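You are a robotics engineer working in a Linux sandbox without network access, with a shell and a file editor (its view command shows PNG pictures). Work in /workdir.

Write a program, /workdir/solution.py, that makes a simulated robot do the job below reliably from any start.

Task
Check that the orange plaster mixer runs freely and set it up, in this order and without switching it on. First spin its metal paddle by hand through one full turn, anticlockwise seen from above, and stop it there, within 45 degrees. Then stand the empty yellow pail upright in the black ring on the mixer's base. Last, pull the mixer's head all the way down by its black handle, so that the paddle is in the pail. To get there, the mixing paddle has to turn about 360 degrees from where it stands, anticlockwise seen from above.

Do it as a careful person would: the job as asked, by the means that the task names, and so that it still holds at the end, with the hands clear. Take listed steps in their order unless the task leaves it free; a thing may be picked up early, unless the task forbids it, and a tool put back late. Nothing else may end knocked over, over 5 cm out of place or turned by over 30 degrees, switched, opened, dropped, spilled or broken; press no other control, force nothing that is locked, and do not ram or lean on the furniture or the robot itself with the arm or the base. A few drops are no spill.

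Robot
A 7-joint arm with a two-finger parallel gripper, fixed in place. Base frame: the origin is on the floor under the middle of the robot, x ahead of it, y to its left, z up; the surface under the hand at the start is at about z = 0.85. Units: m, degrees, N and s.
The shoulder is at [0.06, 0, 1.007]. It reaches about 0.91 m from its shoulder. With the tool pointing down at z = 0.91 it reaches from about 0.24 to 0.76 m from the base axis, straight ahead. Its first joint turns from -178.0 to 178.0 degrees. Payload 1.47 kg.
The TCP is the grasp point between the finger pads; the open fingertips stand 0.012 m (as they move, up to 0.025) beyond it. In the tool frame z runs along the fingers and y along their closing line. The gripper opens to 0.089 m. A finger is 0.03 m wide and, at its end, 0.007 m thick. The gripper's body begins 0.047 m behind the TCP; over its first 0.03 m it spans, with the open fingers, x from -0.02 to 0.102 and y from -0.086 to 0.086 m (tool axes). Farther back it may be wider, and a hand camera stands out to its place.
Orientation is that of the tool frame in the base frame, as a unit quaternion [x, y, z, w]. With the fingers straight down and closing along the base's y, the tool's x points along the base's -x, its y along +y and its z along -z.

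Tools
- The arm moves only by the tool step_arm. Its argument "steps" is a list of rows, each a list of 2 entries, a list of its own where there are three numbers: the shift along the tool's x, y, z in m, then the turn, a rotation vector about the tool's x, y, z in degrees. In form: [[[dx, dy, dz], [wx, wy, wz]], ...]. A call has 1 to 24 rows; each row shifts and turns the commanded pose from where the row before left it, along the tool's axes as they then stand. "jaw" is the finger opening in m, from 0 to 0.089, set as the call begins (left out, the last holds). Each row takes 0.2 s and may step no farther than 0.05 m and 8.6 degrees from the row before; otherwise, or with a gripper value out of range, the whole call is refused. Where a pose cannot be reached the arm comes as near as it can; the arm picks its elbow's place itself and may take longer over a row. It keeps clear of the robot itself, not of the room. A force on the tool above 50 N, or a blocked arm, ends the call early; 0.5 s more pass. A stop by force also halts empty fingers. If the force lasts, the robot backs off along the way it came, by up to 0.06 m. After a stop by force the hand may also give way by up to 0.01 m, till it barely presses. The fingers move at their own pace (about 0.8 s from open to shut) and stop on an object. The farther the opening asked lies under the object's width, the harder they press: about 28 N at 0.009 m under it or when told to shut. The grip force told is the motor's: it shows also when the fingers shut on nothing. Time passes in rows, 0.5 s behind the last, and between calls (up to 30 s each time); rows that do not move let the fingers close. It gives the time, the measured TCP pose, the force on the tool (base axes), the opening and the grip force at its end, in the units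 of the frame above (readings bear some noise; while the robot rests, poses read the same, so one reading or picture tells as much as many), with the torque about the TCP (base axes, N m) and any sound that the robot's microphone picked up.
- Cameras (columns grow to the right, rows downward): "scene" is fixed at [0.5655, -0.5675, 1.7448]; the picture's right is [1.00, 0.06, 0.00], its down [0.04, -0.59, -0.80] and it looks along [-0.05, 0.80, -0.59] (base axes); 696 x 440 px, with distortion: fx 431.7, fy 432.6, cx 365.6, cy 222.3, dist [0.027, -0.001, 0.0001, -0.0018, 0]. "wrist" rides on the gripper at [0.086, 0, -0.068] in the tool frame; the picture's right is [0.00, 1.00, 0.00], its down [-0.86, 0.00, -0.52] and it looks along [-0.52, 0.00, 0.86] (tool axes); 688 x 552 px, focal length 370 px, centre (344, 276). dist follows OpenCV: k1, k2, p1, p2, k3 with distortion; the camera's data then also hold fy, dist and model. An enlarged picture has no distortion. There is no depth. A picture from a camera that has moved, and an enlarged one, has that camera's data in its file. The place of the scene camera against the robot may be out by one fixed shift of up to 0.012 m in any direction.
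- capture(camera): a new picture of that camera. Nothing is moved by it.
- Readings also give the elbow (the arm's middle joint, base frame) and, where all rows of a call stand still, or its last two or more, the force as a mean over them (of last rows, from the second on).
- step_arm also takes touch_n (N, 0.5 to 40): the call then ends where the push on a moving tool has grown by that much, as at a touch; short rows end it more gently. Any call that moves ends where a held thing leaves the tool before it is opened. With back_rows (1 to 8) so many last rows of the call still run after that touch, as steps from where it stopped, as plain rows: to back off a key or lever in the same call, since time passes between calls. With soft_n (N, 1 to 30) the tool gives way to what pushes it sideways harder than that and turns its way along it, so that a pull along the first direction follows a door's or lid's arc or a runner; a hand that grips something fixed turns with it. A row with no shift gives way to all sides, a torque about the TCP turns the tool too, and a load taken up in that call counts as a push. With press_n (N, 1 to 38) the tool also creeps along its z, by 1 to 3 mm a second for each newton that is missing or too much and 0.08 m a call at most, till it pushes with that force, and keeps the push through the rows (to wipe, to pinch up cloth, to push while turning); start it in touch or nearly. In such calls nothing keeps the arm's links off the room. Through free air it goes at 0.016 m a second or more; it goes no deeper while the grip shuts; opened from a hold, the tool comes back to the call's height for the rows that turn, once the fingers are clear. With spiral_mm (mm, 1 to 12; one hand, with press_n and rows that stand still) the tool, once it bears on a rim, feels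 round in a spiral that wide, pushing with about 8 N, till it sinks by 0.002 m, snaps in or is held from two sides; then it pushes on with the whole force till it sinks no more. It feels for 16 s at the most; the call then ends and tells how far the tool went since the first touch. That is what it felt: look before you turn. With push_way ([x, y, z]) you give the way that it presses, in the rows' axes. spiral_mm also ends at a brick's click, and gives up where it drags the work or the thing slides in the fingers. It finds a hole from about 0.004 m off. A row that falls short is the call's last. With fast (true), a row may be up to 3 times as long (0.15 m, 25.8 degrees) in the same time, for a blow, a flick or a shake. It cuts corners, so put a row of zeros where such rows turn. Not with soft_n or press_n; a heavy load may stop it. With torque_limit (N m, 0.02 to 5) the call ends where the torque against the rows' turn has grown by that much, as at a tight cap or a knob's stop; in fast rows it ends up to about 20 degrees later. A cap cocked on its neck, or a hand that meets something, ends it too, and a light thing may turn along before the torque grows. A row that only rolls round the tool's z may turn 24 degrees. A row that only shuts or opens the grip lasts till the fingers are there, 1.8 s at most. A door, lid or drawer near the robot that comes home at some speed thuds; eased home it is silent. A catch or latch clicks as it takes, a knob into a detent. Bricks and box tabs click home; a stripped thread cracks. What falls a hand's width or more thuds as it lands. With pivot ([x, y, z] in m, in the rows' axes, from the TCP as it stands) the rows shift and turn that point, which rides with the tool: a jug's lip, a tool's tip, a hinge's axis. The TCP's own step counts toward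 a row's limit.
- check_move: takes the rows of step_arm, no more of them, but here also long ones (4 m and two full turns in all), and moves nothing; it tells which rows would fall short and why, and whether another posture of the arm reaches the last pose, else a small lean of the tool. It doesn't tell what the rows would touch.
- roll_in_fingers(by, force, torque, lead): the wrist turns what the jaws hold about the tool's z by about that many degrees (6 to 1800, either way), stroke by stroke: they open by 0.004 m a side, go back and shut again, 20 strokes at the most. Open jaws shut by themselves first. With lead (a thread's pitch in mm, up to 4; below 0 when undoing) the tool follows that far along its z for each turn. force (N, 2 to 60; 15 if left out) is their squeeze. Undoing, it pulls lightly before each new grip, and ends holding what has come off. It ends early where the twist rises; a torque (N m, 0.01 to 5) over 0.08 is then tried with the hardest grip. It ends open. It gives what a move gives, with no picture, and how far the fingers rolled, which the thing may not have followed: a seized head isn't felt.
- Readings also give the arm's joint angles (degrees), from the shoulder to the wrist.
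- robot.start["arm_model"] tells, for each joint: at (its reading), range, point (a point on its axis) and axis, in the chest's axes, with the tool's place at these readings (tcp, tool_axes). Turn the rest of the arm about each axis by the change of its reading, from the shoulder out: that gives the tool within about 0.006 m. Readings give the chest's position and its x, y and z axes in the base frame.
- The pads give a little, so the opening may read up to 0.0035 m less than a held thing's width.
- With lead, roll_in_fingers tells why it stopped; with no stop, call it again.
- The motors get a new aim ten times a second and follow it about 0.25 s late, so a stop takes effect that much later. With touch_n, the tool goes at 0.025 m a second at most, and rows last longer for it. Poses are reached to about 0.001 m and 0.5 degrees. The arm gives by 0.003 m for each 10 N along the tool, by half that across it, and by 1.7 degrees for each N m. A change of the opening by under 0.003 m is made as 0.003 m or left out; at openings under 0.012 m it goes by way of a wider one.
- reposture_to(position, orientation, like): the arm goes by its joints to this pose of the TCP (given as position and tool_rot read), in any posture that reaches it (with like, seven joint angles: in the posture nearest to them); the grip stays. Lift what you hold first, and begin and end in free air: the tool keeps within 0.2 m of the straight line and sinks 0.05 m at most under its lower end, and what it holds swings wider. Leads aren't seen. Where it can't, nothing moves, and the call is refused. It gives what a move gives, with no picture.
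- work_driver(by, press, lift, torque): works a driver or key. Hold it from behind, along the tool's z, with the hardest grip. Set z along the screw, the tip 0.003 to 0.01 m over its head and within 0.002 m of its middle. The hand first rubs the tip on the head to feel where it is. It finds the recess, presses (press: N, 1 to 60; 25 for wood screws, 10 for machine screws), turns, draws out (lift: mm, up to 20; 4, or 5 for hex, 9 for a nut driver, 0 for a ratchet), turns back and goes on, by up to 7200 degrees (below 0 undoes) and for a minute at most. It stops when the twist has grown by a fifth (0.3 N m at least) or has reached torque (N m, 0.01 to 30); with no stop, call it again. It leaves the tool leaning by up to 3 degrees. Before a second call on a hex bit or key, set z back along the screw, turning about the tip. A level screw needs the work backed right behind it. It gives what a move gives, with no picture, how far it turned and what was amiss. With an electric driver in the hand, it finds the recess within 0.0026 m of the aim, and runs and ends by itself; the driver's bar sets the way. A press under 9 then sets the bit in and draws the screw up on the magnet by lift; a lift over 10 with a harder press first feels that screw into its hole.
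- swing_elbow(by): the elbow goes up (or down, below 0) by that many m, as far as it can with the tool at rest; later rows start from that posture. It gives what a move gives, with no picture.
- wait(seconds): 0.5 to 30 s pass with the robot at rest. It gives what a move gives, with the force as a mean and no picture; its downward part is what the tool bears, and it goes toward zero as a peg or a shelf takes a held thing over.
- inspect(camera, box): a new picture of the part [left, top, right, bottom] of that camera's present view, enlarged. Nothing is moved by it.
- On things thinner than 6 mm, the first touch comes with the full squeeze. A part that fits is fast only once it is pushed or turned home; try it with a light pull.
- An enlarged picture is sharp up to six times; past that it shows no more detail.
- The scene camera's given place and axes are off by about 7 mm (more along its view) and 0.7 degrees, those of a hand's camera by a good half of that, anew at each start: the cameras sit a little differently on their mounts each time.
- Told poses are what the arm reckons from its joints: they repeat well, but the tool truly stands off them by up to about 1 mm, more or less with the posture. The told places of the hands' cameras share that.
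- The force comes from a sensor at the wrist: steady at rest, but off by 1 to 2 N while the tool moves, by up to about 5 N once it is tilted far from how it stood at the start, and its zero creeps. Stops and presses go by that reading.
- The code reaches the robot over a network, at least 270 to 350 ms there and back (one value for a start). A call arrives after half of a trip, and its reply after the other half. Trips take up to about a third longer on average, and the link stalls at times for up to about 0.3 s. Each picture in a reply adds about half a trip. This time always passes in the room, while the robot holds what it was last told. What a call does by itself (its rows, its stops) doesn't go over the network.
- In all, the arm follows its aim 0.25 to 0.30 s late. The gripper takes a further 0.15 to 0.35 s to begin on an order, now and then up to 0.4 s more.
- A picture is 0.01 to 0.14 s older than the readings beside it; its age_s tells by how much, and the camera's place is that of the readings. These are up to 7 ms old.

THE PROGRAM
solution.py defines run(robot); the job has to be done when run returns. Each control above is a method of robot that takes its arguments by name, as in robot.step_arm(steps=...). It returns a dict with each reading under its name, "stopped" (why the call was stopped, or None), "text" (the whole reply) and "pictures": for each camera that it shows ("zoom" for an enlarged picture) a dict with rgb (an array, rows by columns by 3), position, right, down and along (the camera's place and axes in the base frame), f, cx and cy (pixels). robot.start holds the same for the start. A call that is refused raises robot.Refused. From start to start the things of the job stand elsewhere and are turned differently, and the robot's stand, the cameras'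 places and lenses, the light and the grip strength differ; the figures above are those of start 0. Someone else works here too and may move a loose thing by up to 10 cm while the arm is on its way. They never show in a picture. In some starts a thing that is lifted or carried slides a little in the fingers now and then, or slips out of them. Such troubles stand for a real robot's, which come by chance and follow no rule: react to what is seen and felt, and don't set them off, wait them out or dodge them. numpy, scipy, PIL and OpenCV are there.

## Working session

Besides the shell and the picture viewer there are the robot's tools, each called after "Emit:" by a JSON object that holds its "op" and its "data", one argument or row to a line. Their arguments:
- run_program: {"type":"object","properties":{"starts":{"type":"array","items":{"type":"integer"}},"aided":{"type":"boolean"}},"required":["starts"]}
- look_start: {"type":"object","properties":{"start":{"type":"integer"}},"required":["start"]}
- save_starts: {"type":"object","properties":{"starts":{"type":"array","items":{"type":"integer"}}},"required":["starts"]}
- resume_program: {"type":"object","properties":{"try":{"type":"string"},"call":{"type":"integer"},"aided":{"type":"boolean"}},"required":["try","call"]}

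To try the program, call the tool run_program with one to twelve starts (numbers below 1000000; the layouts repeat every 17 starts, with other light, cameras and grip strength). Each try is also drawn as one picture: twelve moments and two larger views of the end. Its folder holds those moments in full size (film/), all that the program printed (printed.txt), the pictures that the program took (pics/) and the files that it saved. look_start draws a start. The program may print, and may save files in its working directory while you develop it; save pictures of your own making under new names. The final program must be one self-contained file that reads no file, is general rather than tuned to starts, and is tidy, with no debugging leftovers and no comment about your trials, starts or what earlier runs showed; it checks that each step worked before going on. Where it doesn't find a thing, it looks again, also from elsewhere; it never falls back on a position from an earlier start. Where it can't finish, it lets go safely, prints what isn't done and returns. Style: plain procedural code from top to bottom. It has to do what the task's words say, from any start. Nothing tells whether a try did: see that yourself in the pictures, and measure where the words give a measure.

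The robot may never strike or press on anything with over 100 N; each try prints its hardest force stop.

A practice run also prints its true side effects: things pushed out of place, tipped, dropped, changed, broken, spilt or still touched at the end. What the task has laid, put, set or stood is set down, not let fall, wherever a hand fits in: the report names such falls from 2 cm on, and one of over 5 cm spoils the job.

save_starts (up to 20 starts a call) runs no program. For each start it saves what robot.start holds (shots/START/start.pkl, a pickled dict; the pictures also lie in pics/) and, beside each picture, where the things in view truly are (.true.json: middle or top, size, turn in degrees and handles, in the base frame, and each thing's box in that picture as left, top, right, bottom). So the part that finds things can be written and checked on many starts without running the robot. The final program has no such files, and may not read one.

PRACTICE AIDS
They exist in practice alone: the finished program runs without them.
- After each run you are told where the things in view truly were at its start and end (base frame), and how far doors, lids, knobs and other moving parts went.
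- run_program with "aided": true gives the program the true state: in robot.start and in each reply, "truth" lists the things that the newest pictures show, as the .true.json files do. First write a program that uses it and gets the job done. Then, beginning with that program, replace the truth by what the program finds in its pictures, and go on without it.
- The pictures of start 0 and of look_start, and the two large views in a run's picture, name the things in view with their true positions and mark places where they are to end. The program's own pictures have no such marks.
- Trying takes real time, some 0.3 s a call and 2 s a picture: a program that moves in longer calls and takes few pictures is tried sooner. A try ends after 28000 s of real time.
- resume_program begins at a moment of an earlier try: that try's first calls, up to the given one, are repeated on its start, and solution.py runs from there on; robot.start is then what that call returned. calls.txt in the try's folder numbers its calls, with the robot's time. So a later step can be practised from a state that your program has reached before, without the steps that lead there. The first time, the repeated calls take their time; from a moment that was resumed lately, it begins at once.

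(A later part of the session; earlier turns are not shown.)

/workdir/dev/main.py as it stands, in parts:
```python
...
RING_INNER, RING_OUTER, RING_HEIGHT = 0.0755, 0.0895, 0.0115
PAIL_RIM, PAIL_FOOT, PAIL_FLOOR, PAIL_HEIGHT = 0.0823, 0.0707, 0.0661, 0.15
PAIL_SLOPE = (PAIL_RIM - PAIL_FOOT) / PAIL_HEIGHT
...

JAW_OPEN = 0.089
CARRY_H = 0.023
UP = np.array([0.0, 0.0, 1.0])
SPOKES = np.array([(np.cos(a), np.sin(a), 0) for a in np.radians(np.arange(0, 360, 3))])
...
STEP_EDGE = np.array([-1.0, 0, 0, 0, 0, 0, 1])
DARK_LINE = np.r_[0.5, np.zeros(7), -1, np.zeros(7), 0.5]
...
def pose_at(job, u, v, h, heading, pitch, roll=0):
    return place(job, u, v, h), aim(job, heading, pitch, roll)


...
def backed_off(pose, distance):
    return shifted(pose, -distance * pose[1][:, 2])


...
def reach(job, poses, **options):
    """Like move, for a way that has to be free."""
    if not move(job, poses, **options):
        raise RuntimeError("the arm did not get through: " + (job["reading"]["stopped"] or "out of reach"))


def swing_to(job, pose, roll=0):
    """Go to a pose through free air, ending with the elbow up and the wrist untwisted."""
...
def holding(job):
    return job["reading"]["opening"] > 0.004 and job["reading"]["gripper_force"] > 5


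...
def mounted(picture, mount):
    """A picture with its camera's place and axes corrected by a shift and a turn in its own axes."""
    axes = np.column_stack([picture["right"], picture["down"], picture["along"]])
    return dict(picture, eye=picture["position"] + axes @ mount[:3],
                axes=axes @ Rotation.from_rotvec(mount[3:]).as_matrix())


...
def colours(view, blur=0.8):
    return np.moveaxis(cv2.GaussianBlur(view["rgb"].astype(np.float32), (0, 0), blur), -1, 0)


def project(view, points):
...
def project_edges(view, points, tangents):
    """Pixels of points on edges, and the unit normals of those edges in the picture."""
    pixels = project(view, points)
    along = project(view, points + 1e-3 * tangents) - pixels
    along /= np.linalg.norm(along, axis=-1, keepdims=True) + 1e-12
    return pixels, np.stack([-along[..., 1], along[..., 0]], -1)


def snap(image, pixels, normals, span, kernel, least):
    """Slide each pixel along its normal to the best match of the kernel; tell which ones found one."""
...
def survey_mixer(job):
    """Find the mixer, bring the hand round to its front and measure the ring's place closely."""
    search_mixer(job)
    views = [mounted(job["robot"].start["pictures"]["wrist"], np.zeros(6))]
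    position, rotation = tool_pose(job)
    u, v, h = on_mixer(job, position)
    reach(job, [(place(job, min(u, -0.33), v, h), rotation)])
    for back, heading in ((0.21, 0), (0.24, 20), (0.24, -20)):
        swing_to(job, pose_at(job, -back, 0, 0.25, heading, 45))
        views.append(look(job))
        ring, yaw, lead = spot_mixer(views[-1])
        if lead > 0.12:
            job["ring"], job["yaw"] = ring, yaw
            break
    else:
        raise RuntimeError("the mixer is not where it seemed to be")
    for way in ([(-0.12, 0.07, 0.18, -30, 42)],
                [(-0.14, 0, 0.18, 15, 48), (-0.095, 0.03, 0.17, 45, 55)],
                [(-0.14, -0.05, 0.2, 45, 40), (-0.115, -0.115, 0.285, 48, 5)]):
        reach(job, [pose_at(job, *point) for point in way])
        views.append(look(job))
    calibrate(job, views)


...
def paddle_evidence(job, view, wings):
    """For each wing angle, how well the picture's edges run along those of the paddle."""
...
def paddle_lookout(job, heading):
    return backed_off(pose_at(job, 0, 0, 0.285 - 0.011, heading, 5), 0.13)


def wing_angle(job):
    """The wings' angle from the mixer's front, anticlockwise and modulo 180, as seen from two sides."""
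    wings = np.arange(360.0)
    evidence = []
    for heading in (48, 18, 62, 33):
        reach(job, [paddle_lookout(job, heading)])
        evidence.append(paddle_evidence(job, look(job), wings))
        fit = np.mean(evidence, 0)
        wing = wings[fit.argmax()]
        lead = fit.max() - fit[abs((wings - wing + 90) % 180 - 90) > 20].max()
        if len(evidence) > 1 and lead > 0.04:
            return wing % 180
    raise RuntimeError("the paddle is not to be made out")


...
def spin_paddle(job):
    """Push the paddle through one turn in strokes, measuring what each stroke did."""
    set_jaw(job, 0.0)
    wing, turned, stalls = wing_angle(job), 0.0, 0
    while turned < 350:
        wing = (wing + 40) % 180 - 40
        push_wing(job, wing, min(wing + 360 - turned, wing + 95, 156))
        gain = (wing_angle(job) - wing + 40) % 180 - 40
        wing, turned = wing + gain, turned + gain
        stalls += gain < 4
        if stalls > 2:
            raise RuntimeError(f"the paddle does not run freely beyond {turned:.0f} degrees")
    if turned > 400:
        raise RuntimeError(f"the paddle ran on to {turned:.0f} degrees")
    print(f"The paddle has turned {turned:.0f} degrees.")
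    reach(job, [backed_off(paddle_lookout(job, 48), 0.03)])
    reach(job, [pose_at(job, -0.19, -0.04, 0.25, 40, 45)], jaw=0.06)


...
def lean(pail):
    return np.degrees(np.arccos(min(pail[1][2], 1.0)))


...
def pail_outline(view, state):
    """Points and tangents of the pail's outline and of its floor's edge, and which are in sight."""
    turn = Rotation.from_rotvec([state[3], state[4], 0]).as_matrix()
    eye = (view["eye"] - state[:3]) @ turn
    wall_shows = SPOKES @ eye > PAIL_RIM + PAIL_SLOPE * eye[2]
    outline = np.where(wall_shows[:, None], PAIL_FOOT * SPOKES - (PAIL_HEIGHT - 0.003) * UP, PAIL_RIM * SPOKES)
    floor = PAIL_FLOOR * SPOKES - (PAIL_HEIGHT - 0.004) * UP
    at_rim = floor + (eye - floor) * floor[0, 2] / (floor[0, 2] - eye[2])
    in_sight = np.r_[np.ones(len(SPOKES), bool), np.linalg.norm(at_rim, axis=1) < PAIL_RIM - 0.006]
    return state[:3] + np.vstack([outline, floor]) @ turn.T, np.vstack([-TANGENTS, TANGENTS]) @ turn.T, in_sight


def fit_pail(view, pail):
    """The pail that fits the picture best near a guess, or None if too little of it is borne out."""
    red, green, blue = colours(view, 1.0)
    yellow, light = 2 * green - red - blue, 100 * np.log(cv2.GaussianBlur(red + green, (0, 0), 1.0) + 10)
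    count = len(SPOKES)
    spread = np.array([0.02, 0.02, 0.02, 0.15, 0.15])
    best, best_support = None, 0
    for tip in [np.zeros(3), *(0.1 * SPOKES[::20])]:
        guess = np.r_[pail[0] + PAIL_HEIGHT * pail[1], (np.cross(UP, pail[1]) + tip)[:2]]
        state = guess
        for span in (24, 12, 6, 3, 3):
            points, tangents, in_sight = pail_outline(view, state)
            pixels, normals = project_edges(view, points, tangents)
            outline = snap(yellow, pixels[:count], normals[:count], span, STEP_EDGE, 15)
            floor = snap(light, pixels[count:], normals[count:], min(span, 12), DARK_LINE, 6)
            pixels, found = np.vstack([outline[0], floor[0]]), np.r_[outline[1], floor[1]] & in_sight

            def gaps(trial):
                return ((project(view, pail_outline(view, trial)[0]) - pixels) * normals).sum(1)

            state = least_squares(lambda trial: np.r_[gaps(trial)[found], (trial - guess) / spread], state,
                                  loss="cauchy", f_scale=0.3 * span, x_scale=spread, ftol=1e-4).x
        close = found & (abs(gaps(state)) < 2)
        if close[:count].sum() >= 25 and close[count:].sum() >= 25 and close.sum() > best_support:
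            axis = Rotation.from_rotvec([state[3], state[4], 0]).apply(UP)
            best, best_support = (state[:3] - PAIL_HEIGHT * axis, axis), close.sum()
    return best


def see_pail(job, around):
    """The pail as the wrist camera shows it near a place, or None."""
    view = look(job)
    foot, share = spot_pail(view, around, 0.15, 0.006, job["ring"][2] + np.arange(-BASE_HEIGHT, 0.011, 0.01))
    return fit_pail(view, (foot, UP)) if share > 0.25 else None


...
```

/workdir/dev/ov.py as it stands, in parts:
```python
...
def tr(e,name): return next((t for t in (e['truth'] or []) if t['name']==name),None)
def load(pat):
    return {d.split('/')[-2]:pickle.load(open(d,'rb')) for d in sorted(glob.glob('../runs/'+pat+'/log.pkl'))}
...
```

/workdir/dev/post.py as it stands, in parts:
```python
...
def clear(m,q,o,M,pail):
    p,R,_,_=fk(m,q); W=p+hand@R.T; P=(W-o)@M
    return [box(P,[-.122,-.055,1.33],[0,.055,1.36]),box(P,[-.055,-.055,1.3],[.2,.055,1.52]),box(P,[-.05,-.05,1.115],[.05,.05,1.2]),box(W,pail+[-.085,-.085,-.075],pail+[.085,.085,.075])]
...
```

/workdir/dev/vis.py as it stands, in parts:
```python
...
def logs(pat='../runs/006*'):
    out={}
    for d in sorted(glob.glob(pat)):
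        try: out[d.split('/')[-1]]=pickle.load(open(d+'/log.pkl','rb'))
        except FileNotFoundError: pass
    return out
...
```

View /workdir/pics/a.png

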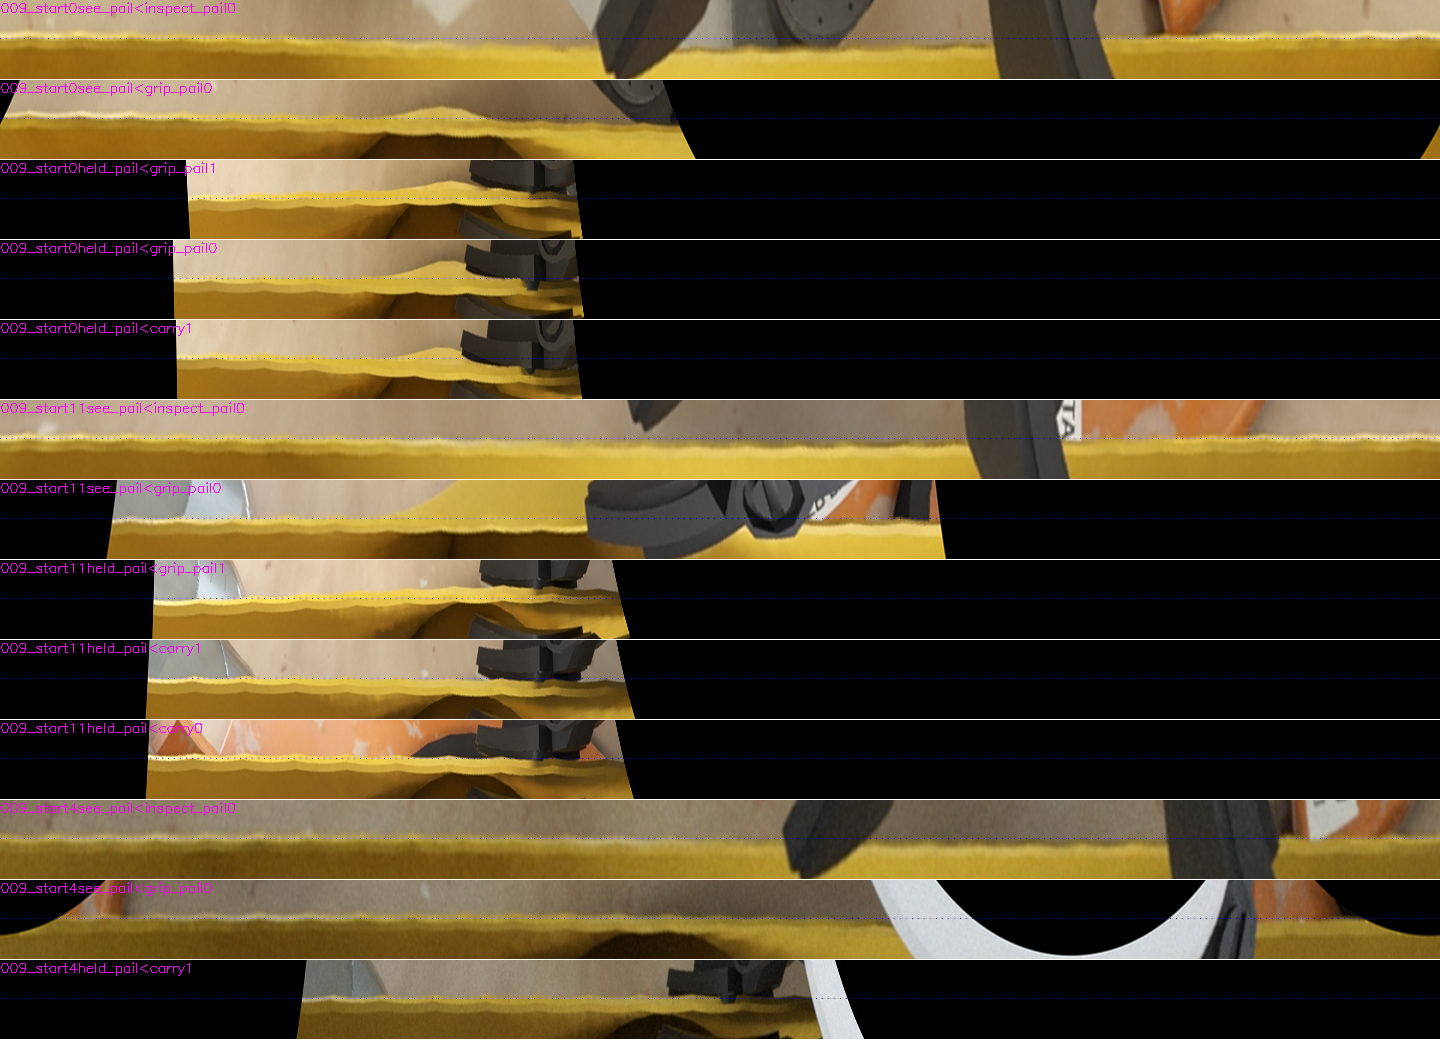

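```bash
cd /workdir/dev; python3 - <<'EOF'
s=open('main.py').read()
a=s.index("def fit_pail("); b=s.index("def see_pail(")
s=s[:a]+'''def fit_pail(view, pail):
    """The pail that fits the picture best near a guess, or None if too little of it is borne out."""
    red, green, blue = colours(view, 1.0)
    yellow, light = 2 * green - red - blue, 100 * np.log(cv2.GaussianBlur(red + green, (0, 0), 1.0) + 10)
    count = len(SPOKES)
    spread = np.array([0.02, 0.02, 0.02, 0.15, 0.15])
    best, best_support = None, 0
    for tip in [np.zeros(3), *(0.1 * SPOKES[::20])]:
        guess = np.r_[pail[0] + PAIL_HEIGHT * pail[1], (np.cross(UP, pail[1]) + tip)[:2]]
        state = guess
        for span_mm in (10, 6, 4, 2.5, 2.5):
            points, tangents, in_sight = pail_outline(view, state)
            pixels, normals = project_edges(view, points, tangents)
            pixel_mm = 1000 * (points - view["eye"]) @ view["axes"][:, 2] / view["f"]
            outline_span, floor_span = (int(span_mm / max(np.median(part), 0.2)) + 1 for part in np.split(pixel_mm, 2))
            outline = snap(yellow, pixels[:count], normals[:count], outline_span, STEP_EDGE, 15)
            floor = snap(light, pixels[count:], normals[count:], floor_span, DARK_LINE, 6)
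            pixels, found = np.vstack([outline[0], floor[0]]), np.r_[outline[1], floor[1]] & in_sight

            def gaps_mm(trial):
                return (pixel_mm * ((project(view, pail_outline(view, trial)[0]) - pixels) * normals).sum(1))[found]

            state = least_squares(lambda trial: np.r_[gaps_mm(trial), 0.5 * (trial - guess) / spread], state,
                                  loss="cauchy", f_scale=0.3 * span_mm, x_scale=spread, ftol=1e-4).x
        found[found] = abs(gaps_mm(state)) < 1.2
        DBG.append((found[:count].sum(), found[count:].sum()))
        if min(found[:count].sum(), found[count:].sum()) >= 15 and found.sum() > best_support:
            axis = Rotation.from_rotvec([state[3], state[4], 0]).apply(UP)
            best, best_support = (state[:3] - PAIL_HEIGHT * axis, axis), found.sum()
    return best


'''+s[b:]
s=s.replace("JAW_OPEN = 0.089\n","DBG = []\n")
open('main.py','w').write(s)
EOF
cat > ev.py <<'EOF'
from ov import *
import main,time,vis
def frames(pats):
    if '006' in pats:
        Ms=pickle.load(open('mounts.pkl','rb'))
        for k,L in vis.logs().items():
            if k[-2:]=='11': continue
            for e in L:
                t=tr(e,'mixing pail')
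                if e['label'] in('held','gripped') and t: yield k,e['label'],mounted(e['pic'],Ms[k][3:9]),(np.array(t['centre'])-0.075*UP+[.002,-.003,0],UP),t
    for pat in pats:
        for k,L in load(pat+'*').items():
            for e in L:
                if 'guess' in e and tr(e,'mixing pail'): yield k,e['label'],mounted(e['pic'],e['mount']),e['guess'],tr(e,'mixing pail')
if __name__=='__main__':
    R={}
    for k,lab,v,g,t in frames(sys.argv[1:]):
        main.DBG.clear(); t0=time.time(); p=fit_pail(v,g)
        if p is None: print('NONE',k,lab,main.DBG); continue
        R.setdefault((k,'held' if 'held' in lab or lab=='gripped' else lab),[]).append(np.r_[(p[0]+0.075*p[1]-t['centre'])*1e3,lean(p)-t['tilt'],max(main.DBG,key=sum),time.time()-t0])
    for k,r in R.items(): r=np.array(r); print(k,len(r),'mean',r.mean(0)[:4],'sd',r.std(0)[:4],'min support',r.min(0)[4:6],'t %.2f'%r[:,6].max())
EOF
python3 ev.py 006 009 2>&1 | grep -v Warn
```

```text
('006_start0', 'held') 6 mean [-0.   0.4  3.9  0.1] sd [0.2 0.3 0.6 0.4] min support [25. 60.] t 0.34
('006_start15', 'held') 6 mean [-0.7 -0.3  2.3  0.2] sd [0.4 0.3 0.5 0.3] min support [32. 65.] t 0.26
('006_start2', 'held') 6 mean [-0.7 -0.7  1.6  0.6] sd [0.3 0.3 0.9 0.4] min support [29. 59.] t 0.27
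('006_start8', 'held') 6 mean [-1.1  0.2  2.5  0.5] sd [0.4 0.4 0.5 0.2] min support [31. 73.] t 0.26
('009_start0', 'see_pail<inspect_pail') 7 mean [ 1.6 -0.2 -0.9  0.1] sd [0.4 0.2 0.2 0.1] min support [106.  89.] t 0.20
('009_start0', 'see_pail<grip_pail') 6 mean [1.4 0.2 0.8 0.3] sd [0.4 0.2 0.1 0. ] min support [52. 69.] t 0.24
('009_start0', 'held') 10 mean [-0.9  0.8  3.7 -0. ] sd [0.5 0.4 0.3 1. ] min support [25. 55.] t 0.35
('009_start11', 'see_pail<inspect_pail') 2 mean [ 0.8  0.1 -0.2  0.1] sd [0.2 0.  0.2 0. ] min support [112.  82.] t 0.21
('009_start11', 'see_pail<grip_pail') 2 mean [-0.2  0.6  0.1  0.4] sd [0.5 0.3 0.  0.3] min support [61. 47.] t 0.27
('009_start11', 'held') 6 mean [ 0.   0.4  1.2 -0.1] sd [0.4 0.2 0.2 0.6] min support [34. 66.] t 0.27
('009_start4', 'see_pail<inspect_pail') 3 mean [ 0.5  0.7 -0.8 -0.2] sd [0.1 0.1 0.4 0.3] min support [105. 111.] t 0.23
('009_start4', 'see_pail<grip_pail') 2 mean [ 0.4  0.6 -0.3  0.3] sd [0.  0.2 0.2 0.2] min support [73. 79.] t 0.28
('009_start4', 'held') 3 mean [-1.5 -1.   4.6 -0.3] sd [0.2 0.2 0.4 0.5] min support [28. 77.] t 0.30
```

```bash
cd /workdir/dev; cat > ev2.py <<'EOF'
from ev import *
R={}
for k,lab,v,g,t in frames(['006','009']):
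    if t['tilt']>2: continue
    p=fit_pail(v,g); c=np.array(t['centre'])-0.075*p[1]
    r,gr,b=colours(v,1.0); light=100*np.log(cv2.GaussianBlur(r+gr,(0,0),1.0)+10)
    st=np.r_[p[0]+PAIL_HEIGHT*p[1],np.cross(UP,p[1])[:2]]; P,T,s=pail_outline(v,st); px,n=project_edges(v,P[120:],T[120:])
    q,ok=snap(light,px,n,4,DARK_LINE,6); ok&=s[120:]
    d=np.c_[(q-[v['cx'],v['cy']])/v['f'],np.ones(len(q))]@v['axes'].T
    X=(v['eye']+d*((c[2]+0.004-v['eye'][2])/d[:,2:]))[ok,:2]
    f=least_squares(lambda x:(np.linalg.norm(X-x[:2],axis=1)-x[2])*1e3,np.r_[c[:2],0.066],loss='cauchy',f_scale=0.7).x
    off=c[:2]-v['eye'][:2]
    R.setdefault((k,'held' if 'held' in lab or lab=='gripped' else lab),[]).append(np.r_[f[2]*1e3,(f[:2]-c[:2])@off/np.linalg.norm(off)*1e3,np.linalg.norm(off)*1e3,(v['eye'][2]-c[2])*1e3])
np.set_printoptions(precision=2)
for k,r in R.items(): print(k,np.mean(r,0),np.std(r,0)[:2])
EOF
python3 ev2.py 2>&1 | grep -v Warn
```

```text
('006_start0', 'held') [ 67.45   1.87  94.68 224.91] [0.15 0.44]
('006_start15', 'held') [ 67.15   0.79  92.39 231.78] [0.18 0.34]
('006_start2', 'held') [ 67.19   0.6   94.37 232.03] [0.27 0.31]
('006_start8', 'held') [ 67.42   0.71  90.29 239.69] [0.25 0.38]
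('009_start0', 'see_pail<inspect_pail') [ 65.86   0.51  29.27 336.04] [0.11 0.15]
('009_start0', 'see_pail<grip_pail') [ 66.46   0.91  96.69 280.75] [0.05 0.29]
('009_start0', 'held') [ 67.13   0.95  93.98 226.43] [0.23 0.87]
('009_start11', 'see_pail<inspect_pail') [ 66.05   0.99  64.84 330.51] [0.1  0.04]
('009_start11', 'see_pail<grip_pail') [ 66.45  -0.35 117.83 289.87] [0.16 0.46]
('009_start11', 'held') [ 66.65   0.03  87.46 235.4 ] [0.11 0.26]
('009_start4', 'see_pail<inspect_pail') [ 65.91   0.94  16.21 361.16] [0. 0.]
('009_start4', 'see_pail<grip_pail') [ 66.25   0.24  94.58 300.43] [0. 0.]
('009_start4', 'held') [ 67.66   0.47  88.73 246.19] [0.11 0.16]
```

```bash
cd /workdir/dev; python3 - <<'EOF'
s=open('main.py').read()
s=s.replace("0.0823, 0.0707, 0.0661, 0.15","0.0823, 0.0707, 0.0687, 0.15")
s=s.replace("    floor = PAIL_FLOOR * SPOKES - (PAIL_HEIGHT - 0.004) * UP\n","    shadow_inset = 3.5 * (eye[2] + PAIL_HEIGHT) / view[\"f\"]\n    floor = (PAIL_FLOOR - shadow_inset) * SPOKES - (PAIL_HEIGHT - 0.006) * UP\n")
open('main.py','w').write(s)
EOF
python3 ev.py 006 009 2>&1 | grep -v Warn
cat > ev3.py <<'EOF'
from ov import *
import main
for k,L in load(sys.argv[1]+'*').items():
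    W=[e for e in L if e['label'].startswith('wing')]; out=[]
    for i in range(0,len(W)-1,2):
        ev=[paddle_evidence(dict(ring=e['ring'],yaw=e['yaw']),mounted(e['pic'],e['mount']),np.arange(360.)) for e in W[i:i+2]]
        wings=np.arange(360.); s=''
        for f in ev+[np.mean(ev,0)]:
            w=wings[f.argmax()]; s+=' %d:%.2f/%.2f'%(w,f.max(),f[abs((wings-w+90)%180-90)>20].max())
        t=tr(W[i],'mixing paddle'); print(k,t and round((t['now']+90)%360),s)
EOF
python3 ev3.py 009
```

```text
('006_start0', 'held') 6 mean [ 0.6  0.4  0.9 -0.1] sd [0.2 0.3 0.4 0.3] min support [30. 58.] t 0.29
('006_start15', 'held') 6 mean [-0.4  0.1 -0.1 -0.1] sd [0.4 0.3 0.6 0.3] min support [35. 65.] t 0.28
('006_start2', 'held') 6 mean [-0.6 -0.4 -0.3  0.3] sd [0.3 0.3 0.6 0.4] min support [31. 66.] t 0.25
('006_start8', 'held') 6 mean [-0.6  0.4  0.5  0.1] sd [0.4 0.4 0.6 0.2] min support [32. 79.] t 0.23
('009_start0', 'see_pail<inspect_pail') 7 mean [ 1.6 -0.2 -0.6  0.1] sd [0.5 0.2 0.2 0.1] min support [106.  90.] t 0.23
('009_start0', 'see_pail<grip_pail') 6 mean [ 1.5  0.4 -0.3  0.2] sd [0.4 0.2 0.1 0. ] min support [55. 70.] t 0.23
('009_start0', 'held') 10 mean [ 0.3  0.6  0.7 -0.1] sd [0.5 0.4 0.5 0.4] min support [27. 49.] t 0.37
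('009_start11', 'see_pail<inspect_pail') 2 mean [0.7 0.1 0.  0.1] sd [0.3 0.  0.1 0.1] min support [112.  82.] t 0.21
('009_start11', 'see_pail<grip_pail') 2 mean [ 0.   0.5 -0.2  0.2] sd [0.2 0.1 0.  0. ] min support [63. 47.] t 0.23
('009_start11', 'held') 6 mean [ 0.5  0.6 -1.1 -0.1] sd [0.3 0.3 0.2 0.4] min support [34. 68.] t 0.28
('009_start4', 'see_pail<inspect_pail') 3 mean [ 0.6  0.6 -0.4 -0.1] sd [0.  0.1 0.5 0.2] min support [105. 110.] t 0.25
('009_start4', 'see_pail<grip_pail') 2 mean [ 0.2  0.7 -0.2  0.1] sd [0.1 0.2 0.2 0.2] min support [74. 79.] t 0.26
('009_start4', 'held') 3 mean [-1.1 -0.3  1.9 -0.4] sd [0.2 0.2 0.3 0.2] min support [33. 79.] t 0.26
009_start0 90  90:0.56/0.12 91:0.60/0.12 90:0.58/0.11
009_start0 159  161:0.62/0.22 160:0.51/0.07 160:0.56/0.13
009_start0 257  257:0.44/0.09 257:0.52/0.18 257:0.48/0.12
009_start0 337  338:0.58/0.27 339:0.52/0.10 338:0.55/0.18
009_start0 76  76:0.44/0.10 76:0.52/0.12 76:0.48/0.10
009_start0 93  94:0.61/0.11 94:0.60/0.14 94:0.60/0.12
009_start11 90  90:0.57/0.08 90:0.59/0.17 90:0.58/0.12
009_start11 160  160:0.67/0.17 161:0.57/0.09 160:0.62/0.11
009_start11 257  256:0.44/0.09 256:0.56/0.17 256:0.50/0.13
009_start11 339  339:0.65/0.24 340:0.56/0.11 340:0.60/0.15
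009_start11 77  76:0.43/0.06 77:0.56/0.12 77:0.50/0.09
009_start11 93  93:0.60/0.11 93:0.63/0.20 93:0.61/0.15
009_start4 90  88:0.53/0.06 89:0.50/0.15 88:0.50/0.11
009_start4 161  160:0.57/0.16 160:0.43/0.07 160:0.50/0.10
009_start4 257  255:0.41/0.04 255:0.45/0.14 255:0.43/0.08
009_start4 338  338:0.55/0.21 337:0.45/0.07 338:0.50/0.13
009_start4 77  75:0.46/0.04 75:0.47/0.10 75:0.46/0.07
009_start4 91  88:0.54/0.07 90:0.53/0.16 89:0.52/0.11
```

```bash
cd /workdir/dev; python3 - <<'EOF'
s=open('main.py').read()
s=s.replace("DBG = []\n","").replace("        DBG.append((found[:count].sum(), found[count:].sum()))\n","")
s=s.replace('job["reading"]["opening"] > 0.004','job["reading"]["opening"] > 0.0006')
s=s.replace("modulo 180, as seen from two sides.","modulo 180.")
s=s.replace("for heading in (48, 18, 62, 33):","for heading in (24, 48, 36):")
s=s.replace("if len(evidence) > 1 and lead > 0.04:","if lead > 0.15:")
s=s.replace("""    reach(job, [backed_off(paddle_lookout(job, 48), 0.03)])
    reach(job, [pose_at(job, -0.19, -0.04, 0.25, 40, 45)], jaw=0.06)
""","""    reach(job, [backed_off(paddle_lookout(job, 24), 0.035)], jaw=0.06)
    swing_to(job, pose_at(job, -0.21, 0, 0.25, 10, 45))
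""")
s=s.replace("[(-0.14, -0.05, 0.2, 45, 40), (-0.115, -0.115, 0.285, 48, 5)]","[(-0.15, -0.03, 0.2, 35, 40), (-0.135, -0.08, 0.285, 30, 5)]")
open('main.py','w').write(s)
EOF
cat main.py tail.py > ../solution.py
```

```text
(no output)
```

Emit:
{"op": "run_program", "data": {
  "starts": [1,3,4,5,6,7],
  "aided": true
}}

```text
start 1: the program ran to its end; ended at 156 s after 89 calls; force stops 0; side effects: none; picture: runs/010_start1/film.png
truly, at the start (base frame, m): mixing paddle middle [0.67, 0.05, 1.192], turned to 0.0 degrees (shut 0.0, open 360.0); mixing pail middle [0.599, 0.326, 0.925], turned -98.0 degrees; mixer base top [0.67, 0.05, 0.87], turned -90.0 degrees; mixer head middle [0.69, 0.05, 1.38], slid to 0.24 (shut 0.0, open 0.24); mixer switch middle [0.555, -0.055, 0.881], turned to -0.0 degrees (shut 0.0, open 50.0)
truly, at the end (base frame, m): mixing paddle middle [0.67, 0.05, 0.952], turned to 359.4 degrees (shut 0.0, open 360.0); mixing pail middle [0.67, 0.05, 0.945], turned -100.0 degrees; mixer head middle [0.69, 0.05, 1.14], slid to 0.0 (shut 0.0, open 0.24); mixer switch middle [0.555, -0.055, 0.881], turned to -0.0 degrees (shut 0.0, open 50.0)
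truly, parts that move: mixing paddle turns from 0 (shut) to 360 (open) degrees: 0 at the start, 0 to 359.4 on the way, 359.4 at the end; mixer head slides from 0 (shut) to 240 (open) mm: 240 at the start, 0 to 240 on the way, 0 at the end; mixer switch turns from 0 (shut) to 50 (open) degrees: -0 at the start, -0 to -0 on the way, -0 at the end; kitchen scale tare button slides from 0 (shut) to 2 (open) mm: -0 at the start, -0 to -0 on the way, -0 at the end
The paddle has turned 359 degrees.
The pail stands in the ring.
The head is all the way down.

start 3: the program ran to its end; ended at 142 s after 77 calls; force stops 0; side effects: none; picture: runs/010_start3/film.png
truly, at the start (base frame, m): mixing paddle middle [0.403, 0.474, 1.192], turned to 0.0 degrees (shut 0.0, open 360.0); mixing pail middle [0.084, 0.466, 0.925], turned -17.0 degrees; mixer base top [0.403, 0.474, 0.87], turned -45.0 degrees; mixer head middle [0.417, 0.488, 1.38], slid to 0.24 (shut 0.0, open 0.24)
truly, at the end (base frame, m): mixing paddle middle [0.403, 0.474, 0.952], turned to 361.4 degrees (shut 0.0, open 360.0); mixing pail middle [0.403, 0.474, 0.945], turned -17.0 degrees; mixer head middle [0.417, 0.488, 1.14], slid to 0.0 (shut 0.0, open 0.24); mixer switch middle [0.396, 0.318, 0.881], turned to -0.0 degrees (shut 0.0, open 50.0)
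truly, parts that move: mixing paddle turns from 0 (shut) to 360 (open) degrees: 0 at the start, 0 to 361.4 on the way, 361.4 at the end; mixer head slides from 0 (shut) to 240 (open) mm: 240 at the start, -0 to 240 on the way, 0 at the end; mixer switch turns from 0 (shut) to 50 (open) degrees: -0 at the start, -0 to -0 on the way, -0 at the end; kitchen scale tare button slides from 0 (shut) to 2 (open) mm: -0 at the start, -0 to -0 on the way, -0 at the end
The paddle has turned 362 degrees.
The pail stands in the ring.
The head is all the way down.

start 4: the program ran to its end; ended at 142 s after 77 calls; force stops 0; side effects: none; picture: runs/010_start4/film.png
truly, at the start (base frame, m): mixing paddle middle [0.403, 0.474, 1.192], turned to 0.0 degrees (shut 0.0, open 360.0); mixing pail middle [0.098, 0.538, 0.925], turned -103.0 degrees; mixer base top [0.403, 0.474, 0.87], turned -45.0 degrees; mixer head middle [0.417, 0.488, 1.38], slid to 0.24 (shut 0.0, open 0.24)
truly, at the end (base frame, m): mixing paddle middle [0.403, 0.474, 0.952], turned to 360.9 degrees (shut 0.0, open 360.0); mixing pail middle [0.404, 0.474, 0.945], turned -93.0 degrees; mixer head middle [0.417, 0.488, 1.14], slid to 0.0 (shut 0.0, open 0.24); mixer switch middle [0.396, 0.318, 0.881], turned to -0.0 degrees (shut 0.0, open 50.0)
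truly, parts that move: mixing paddle turns from 0 (shut) to 360 (open) degrees: 0 at the start, 0 to 360.9 on the way, 360.9 at the end; mixer head slides from 0 (shut) to 240 (open) mm: 240 at the start, 0 to 240 on the way, 0 at the end; mixer switch turns from 0 (shut) to 50 (open) degrees: -0 at the start, -0 to -0 on the way, -0 at the end; kitchen scale tare button slides from 0 (shut) to 2 (open) mm: -0 at the start, -0 to -0 on the way, -0 at the end
The paddle has turned 361 degrees.
The pail stands in the ring.
The head is all the way down.

start 5: the program ran to its end; ended at 144 s after 81 calls; force stops 0; side effects: none; picture: runs/010_start5/film.png
truly, at the start (base frame, m): mixing paddle middle [0.72, 0.05, 1.192], turned to 0.0 degrees (shut 0.0, open 360.0); mixing pail middle [0.651, 0.322, 0.925], turned -71.0 degrees; mixer base top [0.72, 0.05, 0.87], turned -90.0 degrees; mixer head middle [0.74, 0.05, 1.38], slid to 0.24 (shut 0.0, open 0.24); mixer switch middle [0.605, -0.055, 0.881], turned to -0.0 degrees (shut 0.0, open 50.0)
truly, at the end (base frame, m): mixing paddle middle [0.72, 0.05, 0.952], turned to 360.0 degrees (shut 0.0, open 360.0); mixing pail middle [0.72, 0.05, 0.945], turned -65.0 degrees; mixer head middle [0.74, 0.05, 1.14], slid to 0.0 (shut 0.0, open 0.24); mixer switch middle [0.605, -0.055, 0.881], turned to -0.0 degrees (shut 0.0, open 50.0)
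truly, parts that move: mixing paddle turns from 0 (shut) to 360 (open) degrees: 0 at the start, 0 to 360 on the way, 360 at the end; mixer head slides from 0 (shut) to 240 (open) mm: 240 at the start, 0 to 240 on the way, 0 at the end; mixer switch turns from 0 (shut) to 50 (open) degrees: -0 at the start, -0 to -0 on the way, -0 at the end; kitchen scale tare button slides from 0 (shut) to 2 (open) mm: -0 at the start, -0 to -0 on the way, -0 at the end
The paddle has turned 360 degrees.
The pail stands in the ring.
The head is all the way down.

start 6: the program ran to its end; ended at 140 s after 77 calls; force stops 0; side effects: none; picture: runs/010_start6/film.png
truly, at the start (base frame, m): mixing paddle middle [0.67, 0.1, 1.192], turned to 0.0 degrees (shut 0.0, open 360.0); mixing pail middle [0.587, 0.4, 0.925], turned -84.0 degrees; mixer base top [0.67, 0.1, 0.87], turned -90.0 degrees; mixer head middle [0.69, 0.1, 1.38], slid to 0.24 (shut 0.0, open 0.24); mixer switch middle [0.555, -0.005, 0.881], turned to -0.0 degrees (shut 0.0, open 50.0)
truly, at the end (base frame, m): mixing paddle middle [0.67, 0.1, 0.952], turned to 359.5 degrees (shut 0.0, open 360.0); mixing pail middle [0.67, 0.099, 0.945], turned -87.0 degrees; mixer head middle [0.69, 0.1, 1.14], slid to 0.0 (shut 0.0, open 0.24); mixer switch middle [0.555, -0.005, 0.881], turned to -0.0 degrees (shut 0.0, open 50.0)
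truly, parts that move: mixing paddle turns from 0 (shut) to 360 (open) degrees: 0 at the start, 0 to 359.5 on the way, 359.5 at the end; mixer head slides from 0 (shut) to 240 (open) mm: 240 at the start, 0 to 240 on the way, 0 at the end; mixer switch turns from 0 (shut) to 50 (open) degrees: -0 at the start, -0 to -0 on the way, -0 at the end; kitchen scale tare button slides from 0 (shut) to 2 (open) mm: -0 at the start, -0 to -0 on the way, -0 at the end
The paddle has turned 360 degrees.
The pail stands in the ring.
The head is all the way down.

start 7: the program ran to its end; ended at 139 s after 79 calls; force stops 0; side effects: none; picture: runs/010_start7/film.png
truly, at the start (base frame, m): mixing paddle middle [0.62, 0.05, 1.192], turned to 0.0 degrees (shut 0.0, open 360.0); mixing pail middle [0.454, 0.304, 0.925], turned -88.0 degrees; mixer base top [0.62, 0.05, 0.87], turned -90.0 degrees; mixer head middle [0.64, 0.05, 1.38], slid to 0.24 (shut 0.0, open 0.24); mixer switch middle [0.505, -0.055, 0.881], turned to -0.0 degrees (shut 0.0, open 50.0)
truly, at the end (base frame, m): mixing paddle middle [0.62, 0.05, 0.952], turned to 359.1 degrees (shut 0.0, open 360.0); mixing pail middle [0.62, 0.05, 0.945], turned -87.0 degrees; mixer head middle [0.64, 0.05, 1.14], slid to 0.0 (shut 0.0, open 0.24); mixer switch middle [0.505, -0.055, 0.881], turned to -0.0 degrees (shut 0.0, open 50.0)
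truly, parts that move: mixing paddle turns from 0 (shut) to 360 (open) degrees: 0 at the start, 0 to 359.1 on the way, 359.1 at the end; mixer head slides from 0 (shut) to 240 (open) mm: 240 at the start, 0 to 240 on the way, 0 at the end; mixer switch turns from 0 (shut) to 50 (open) degrees: -0 at the start, -0 to -0 on the way, -0 at the end; kitchen scale tare button slides from 0 (shut) to 2 (open) mm: -0 at the start, -0 to -0 on the way, -0 at the end
The paddle has turned 359 degrees.
The pail stands in the ring.
The head is all the way down.
```

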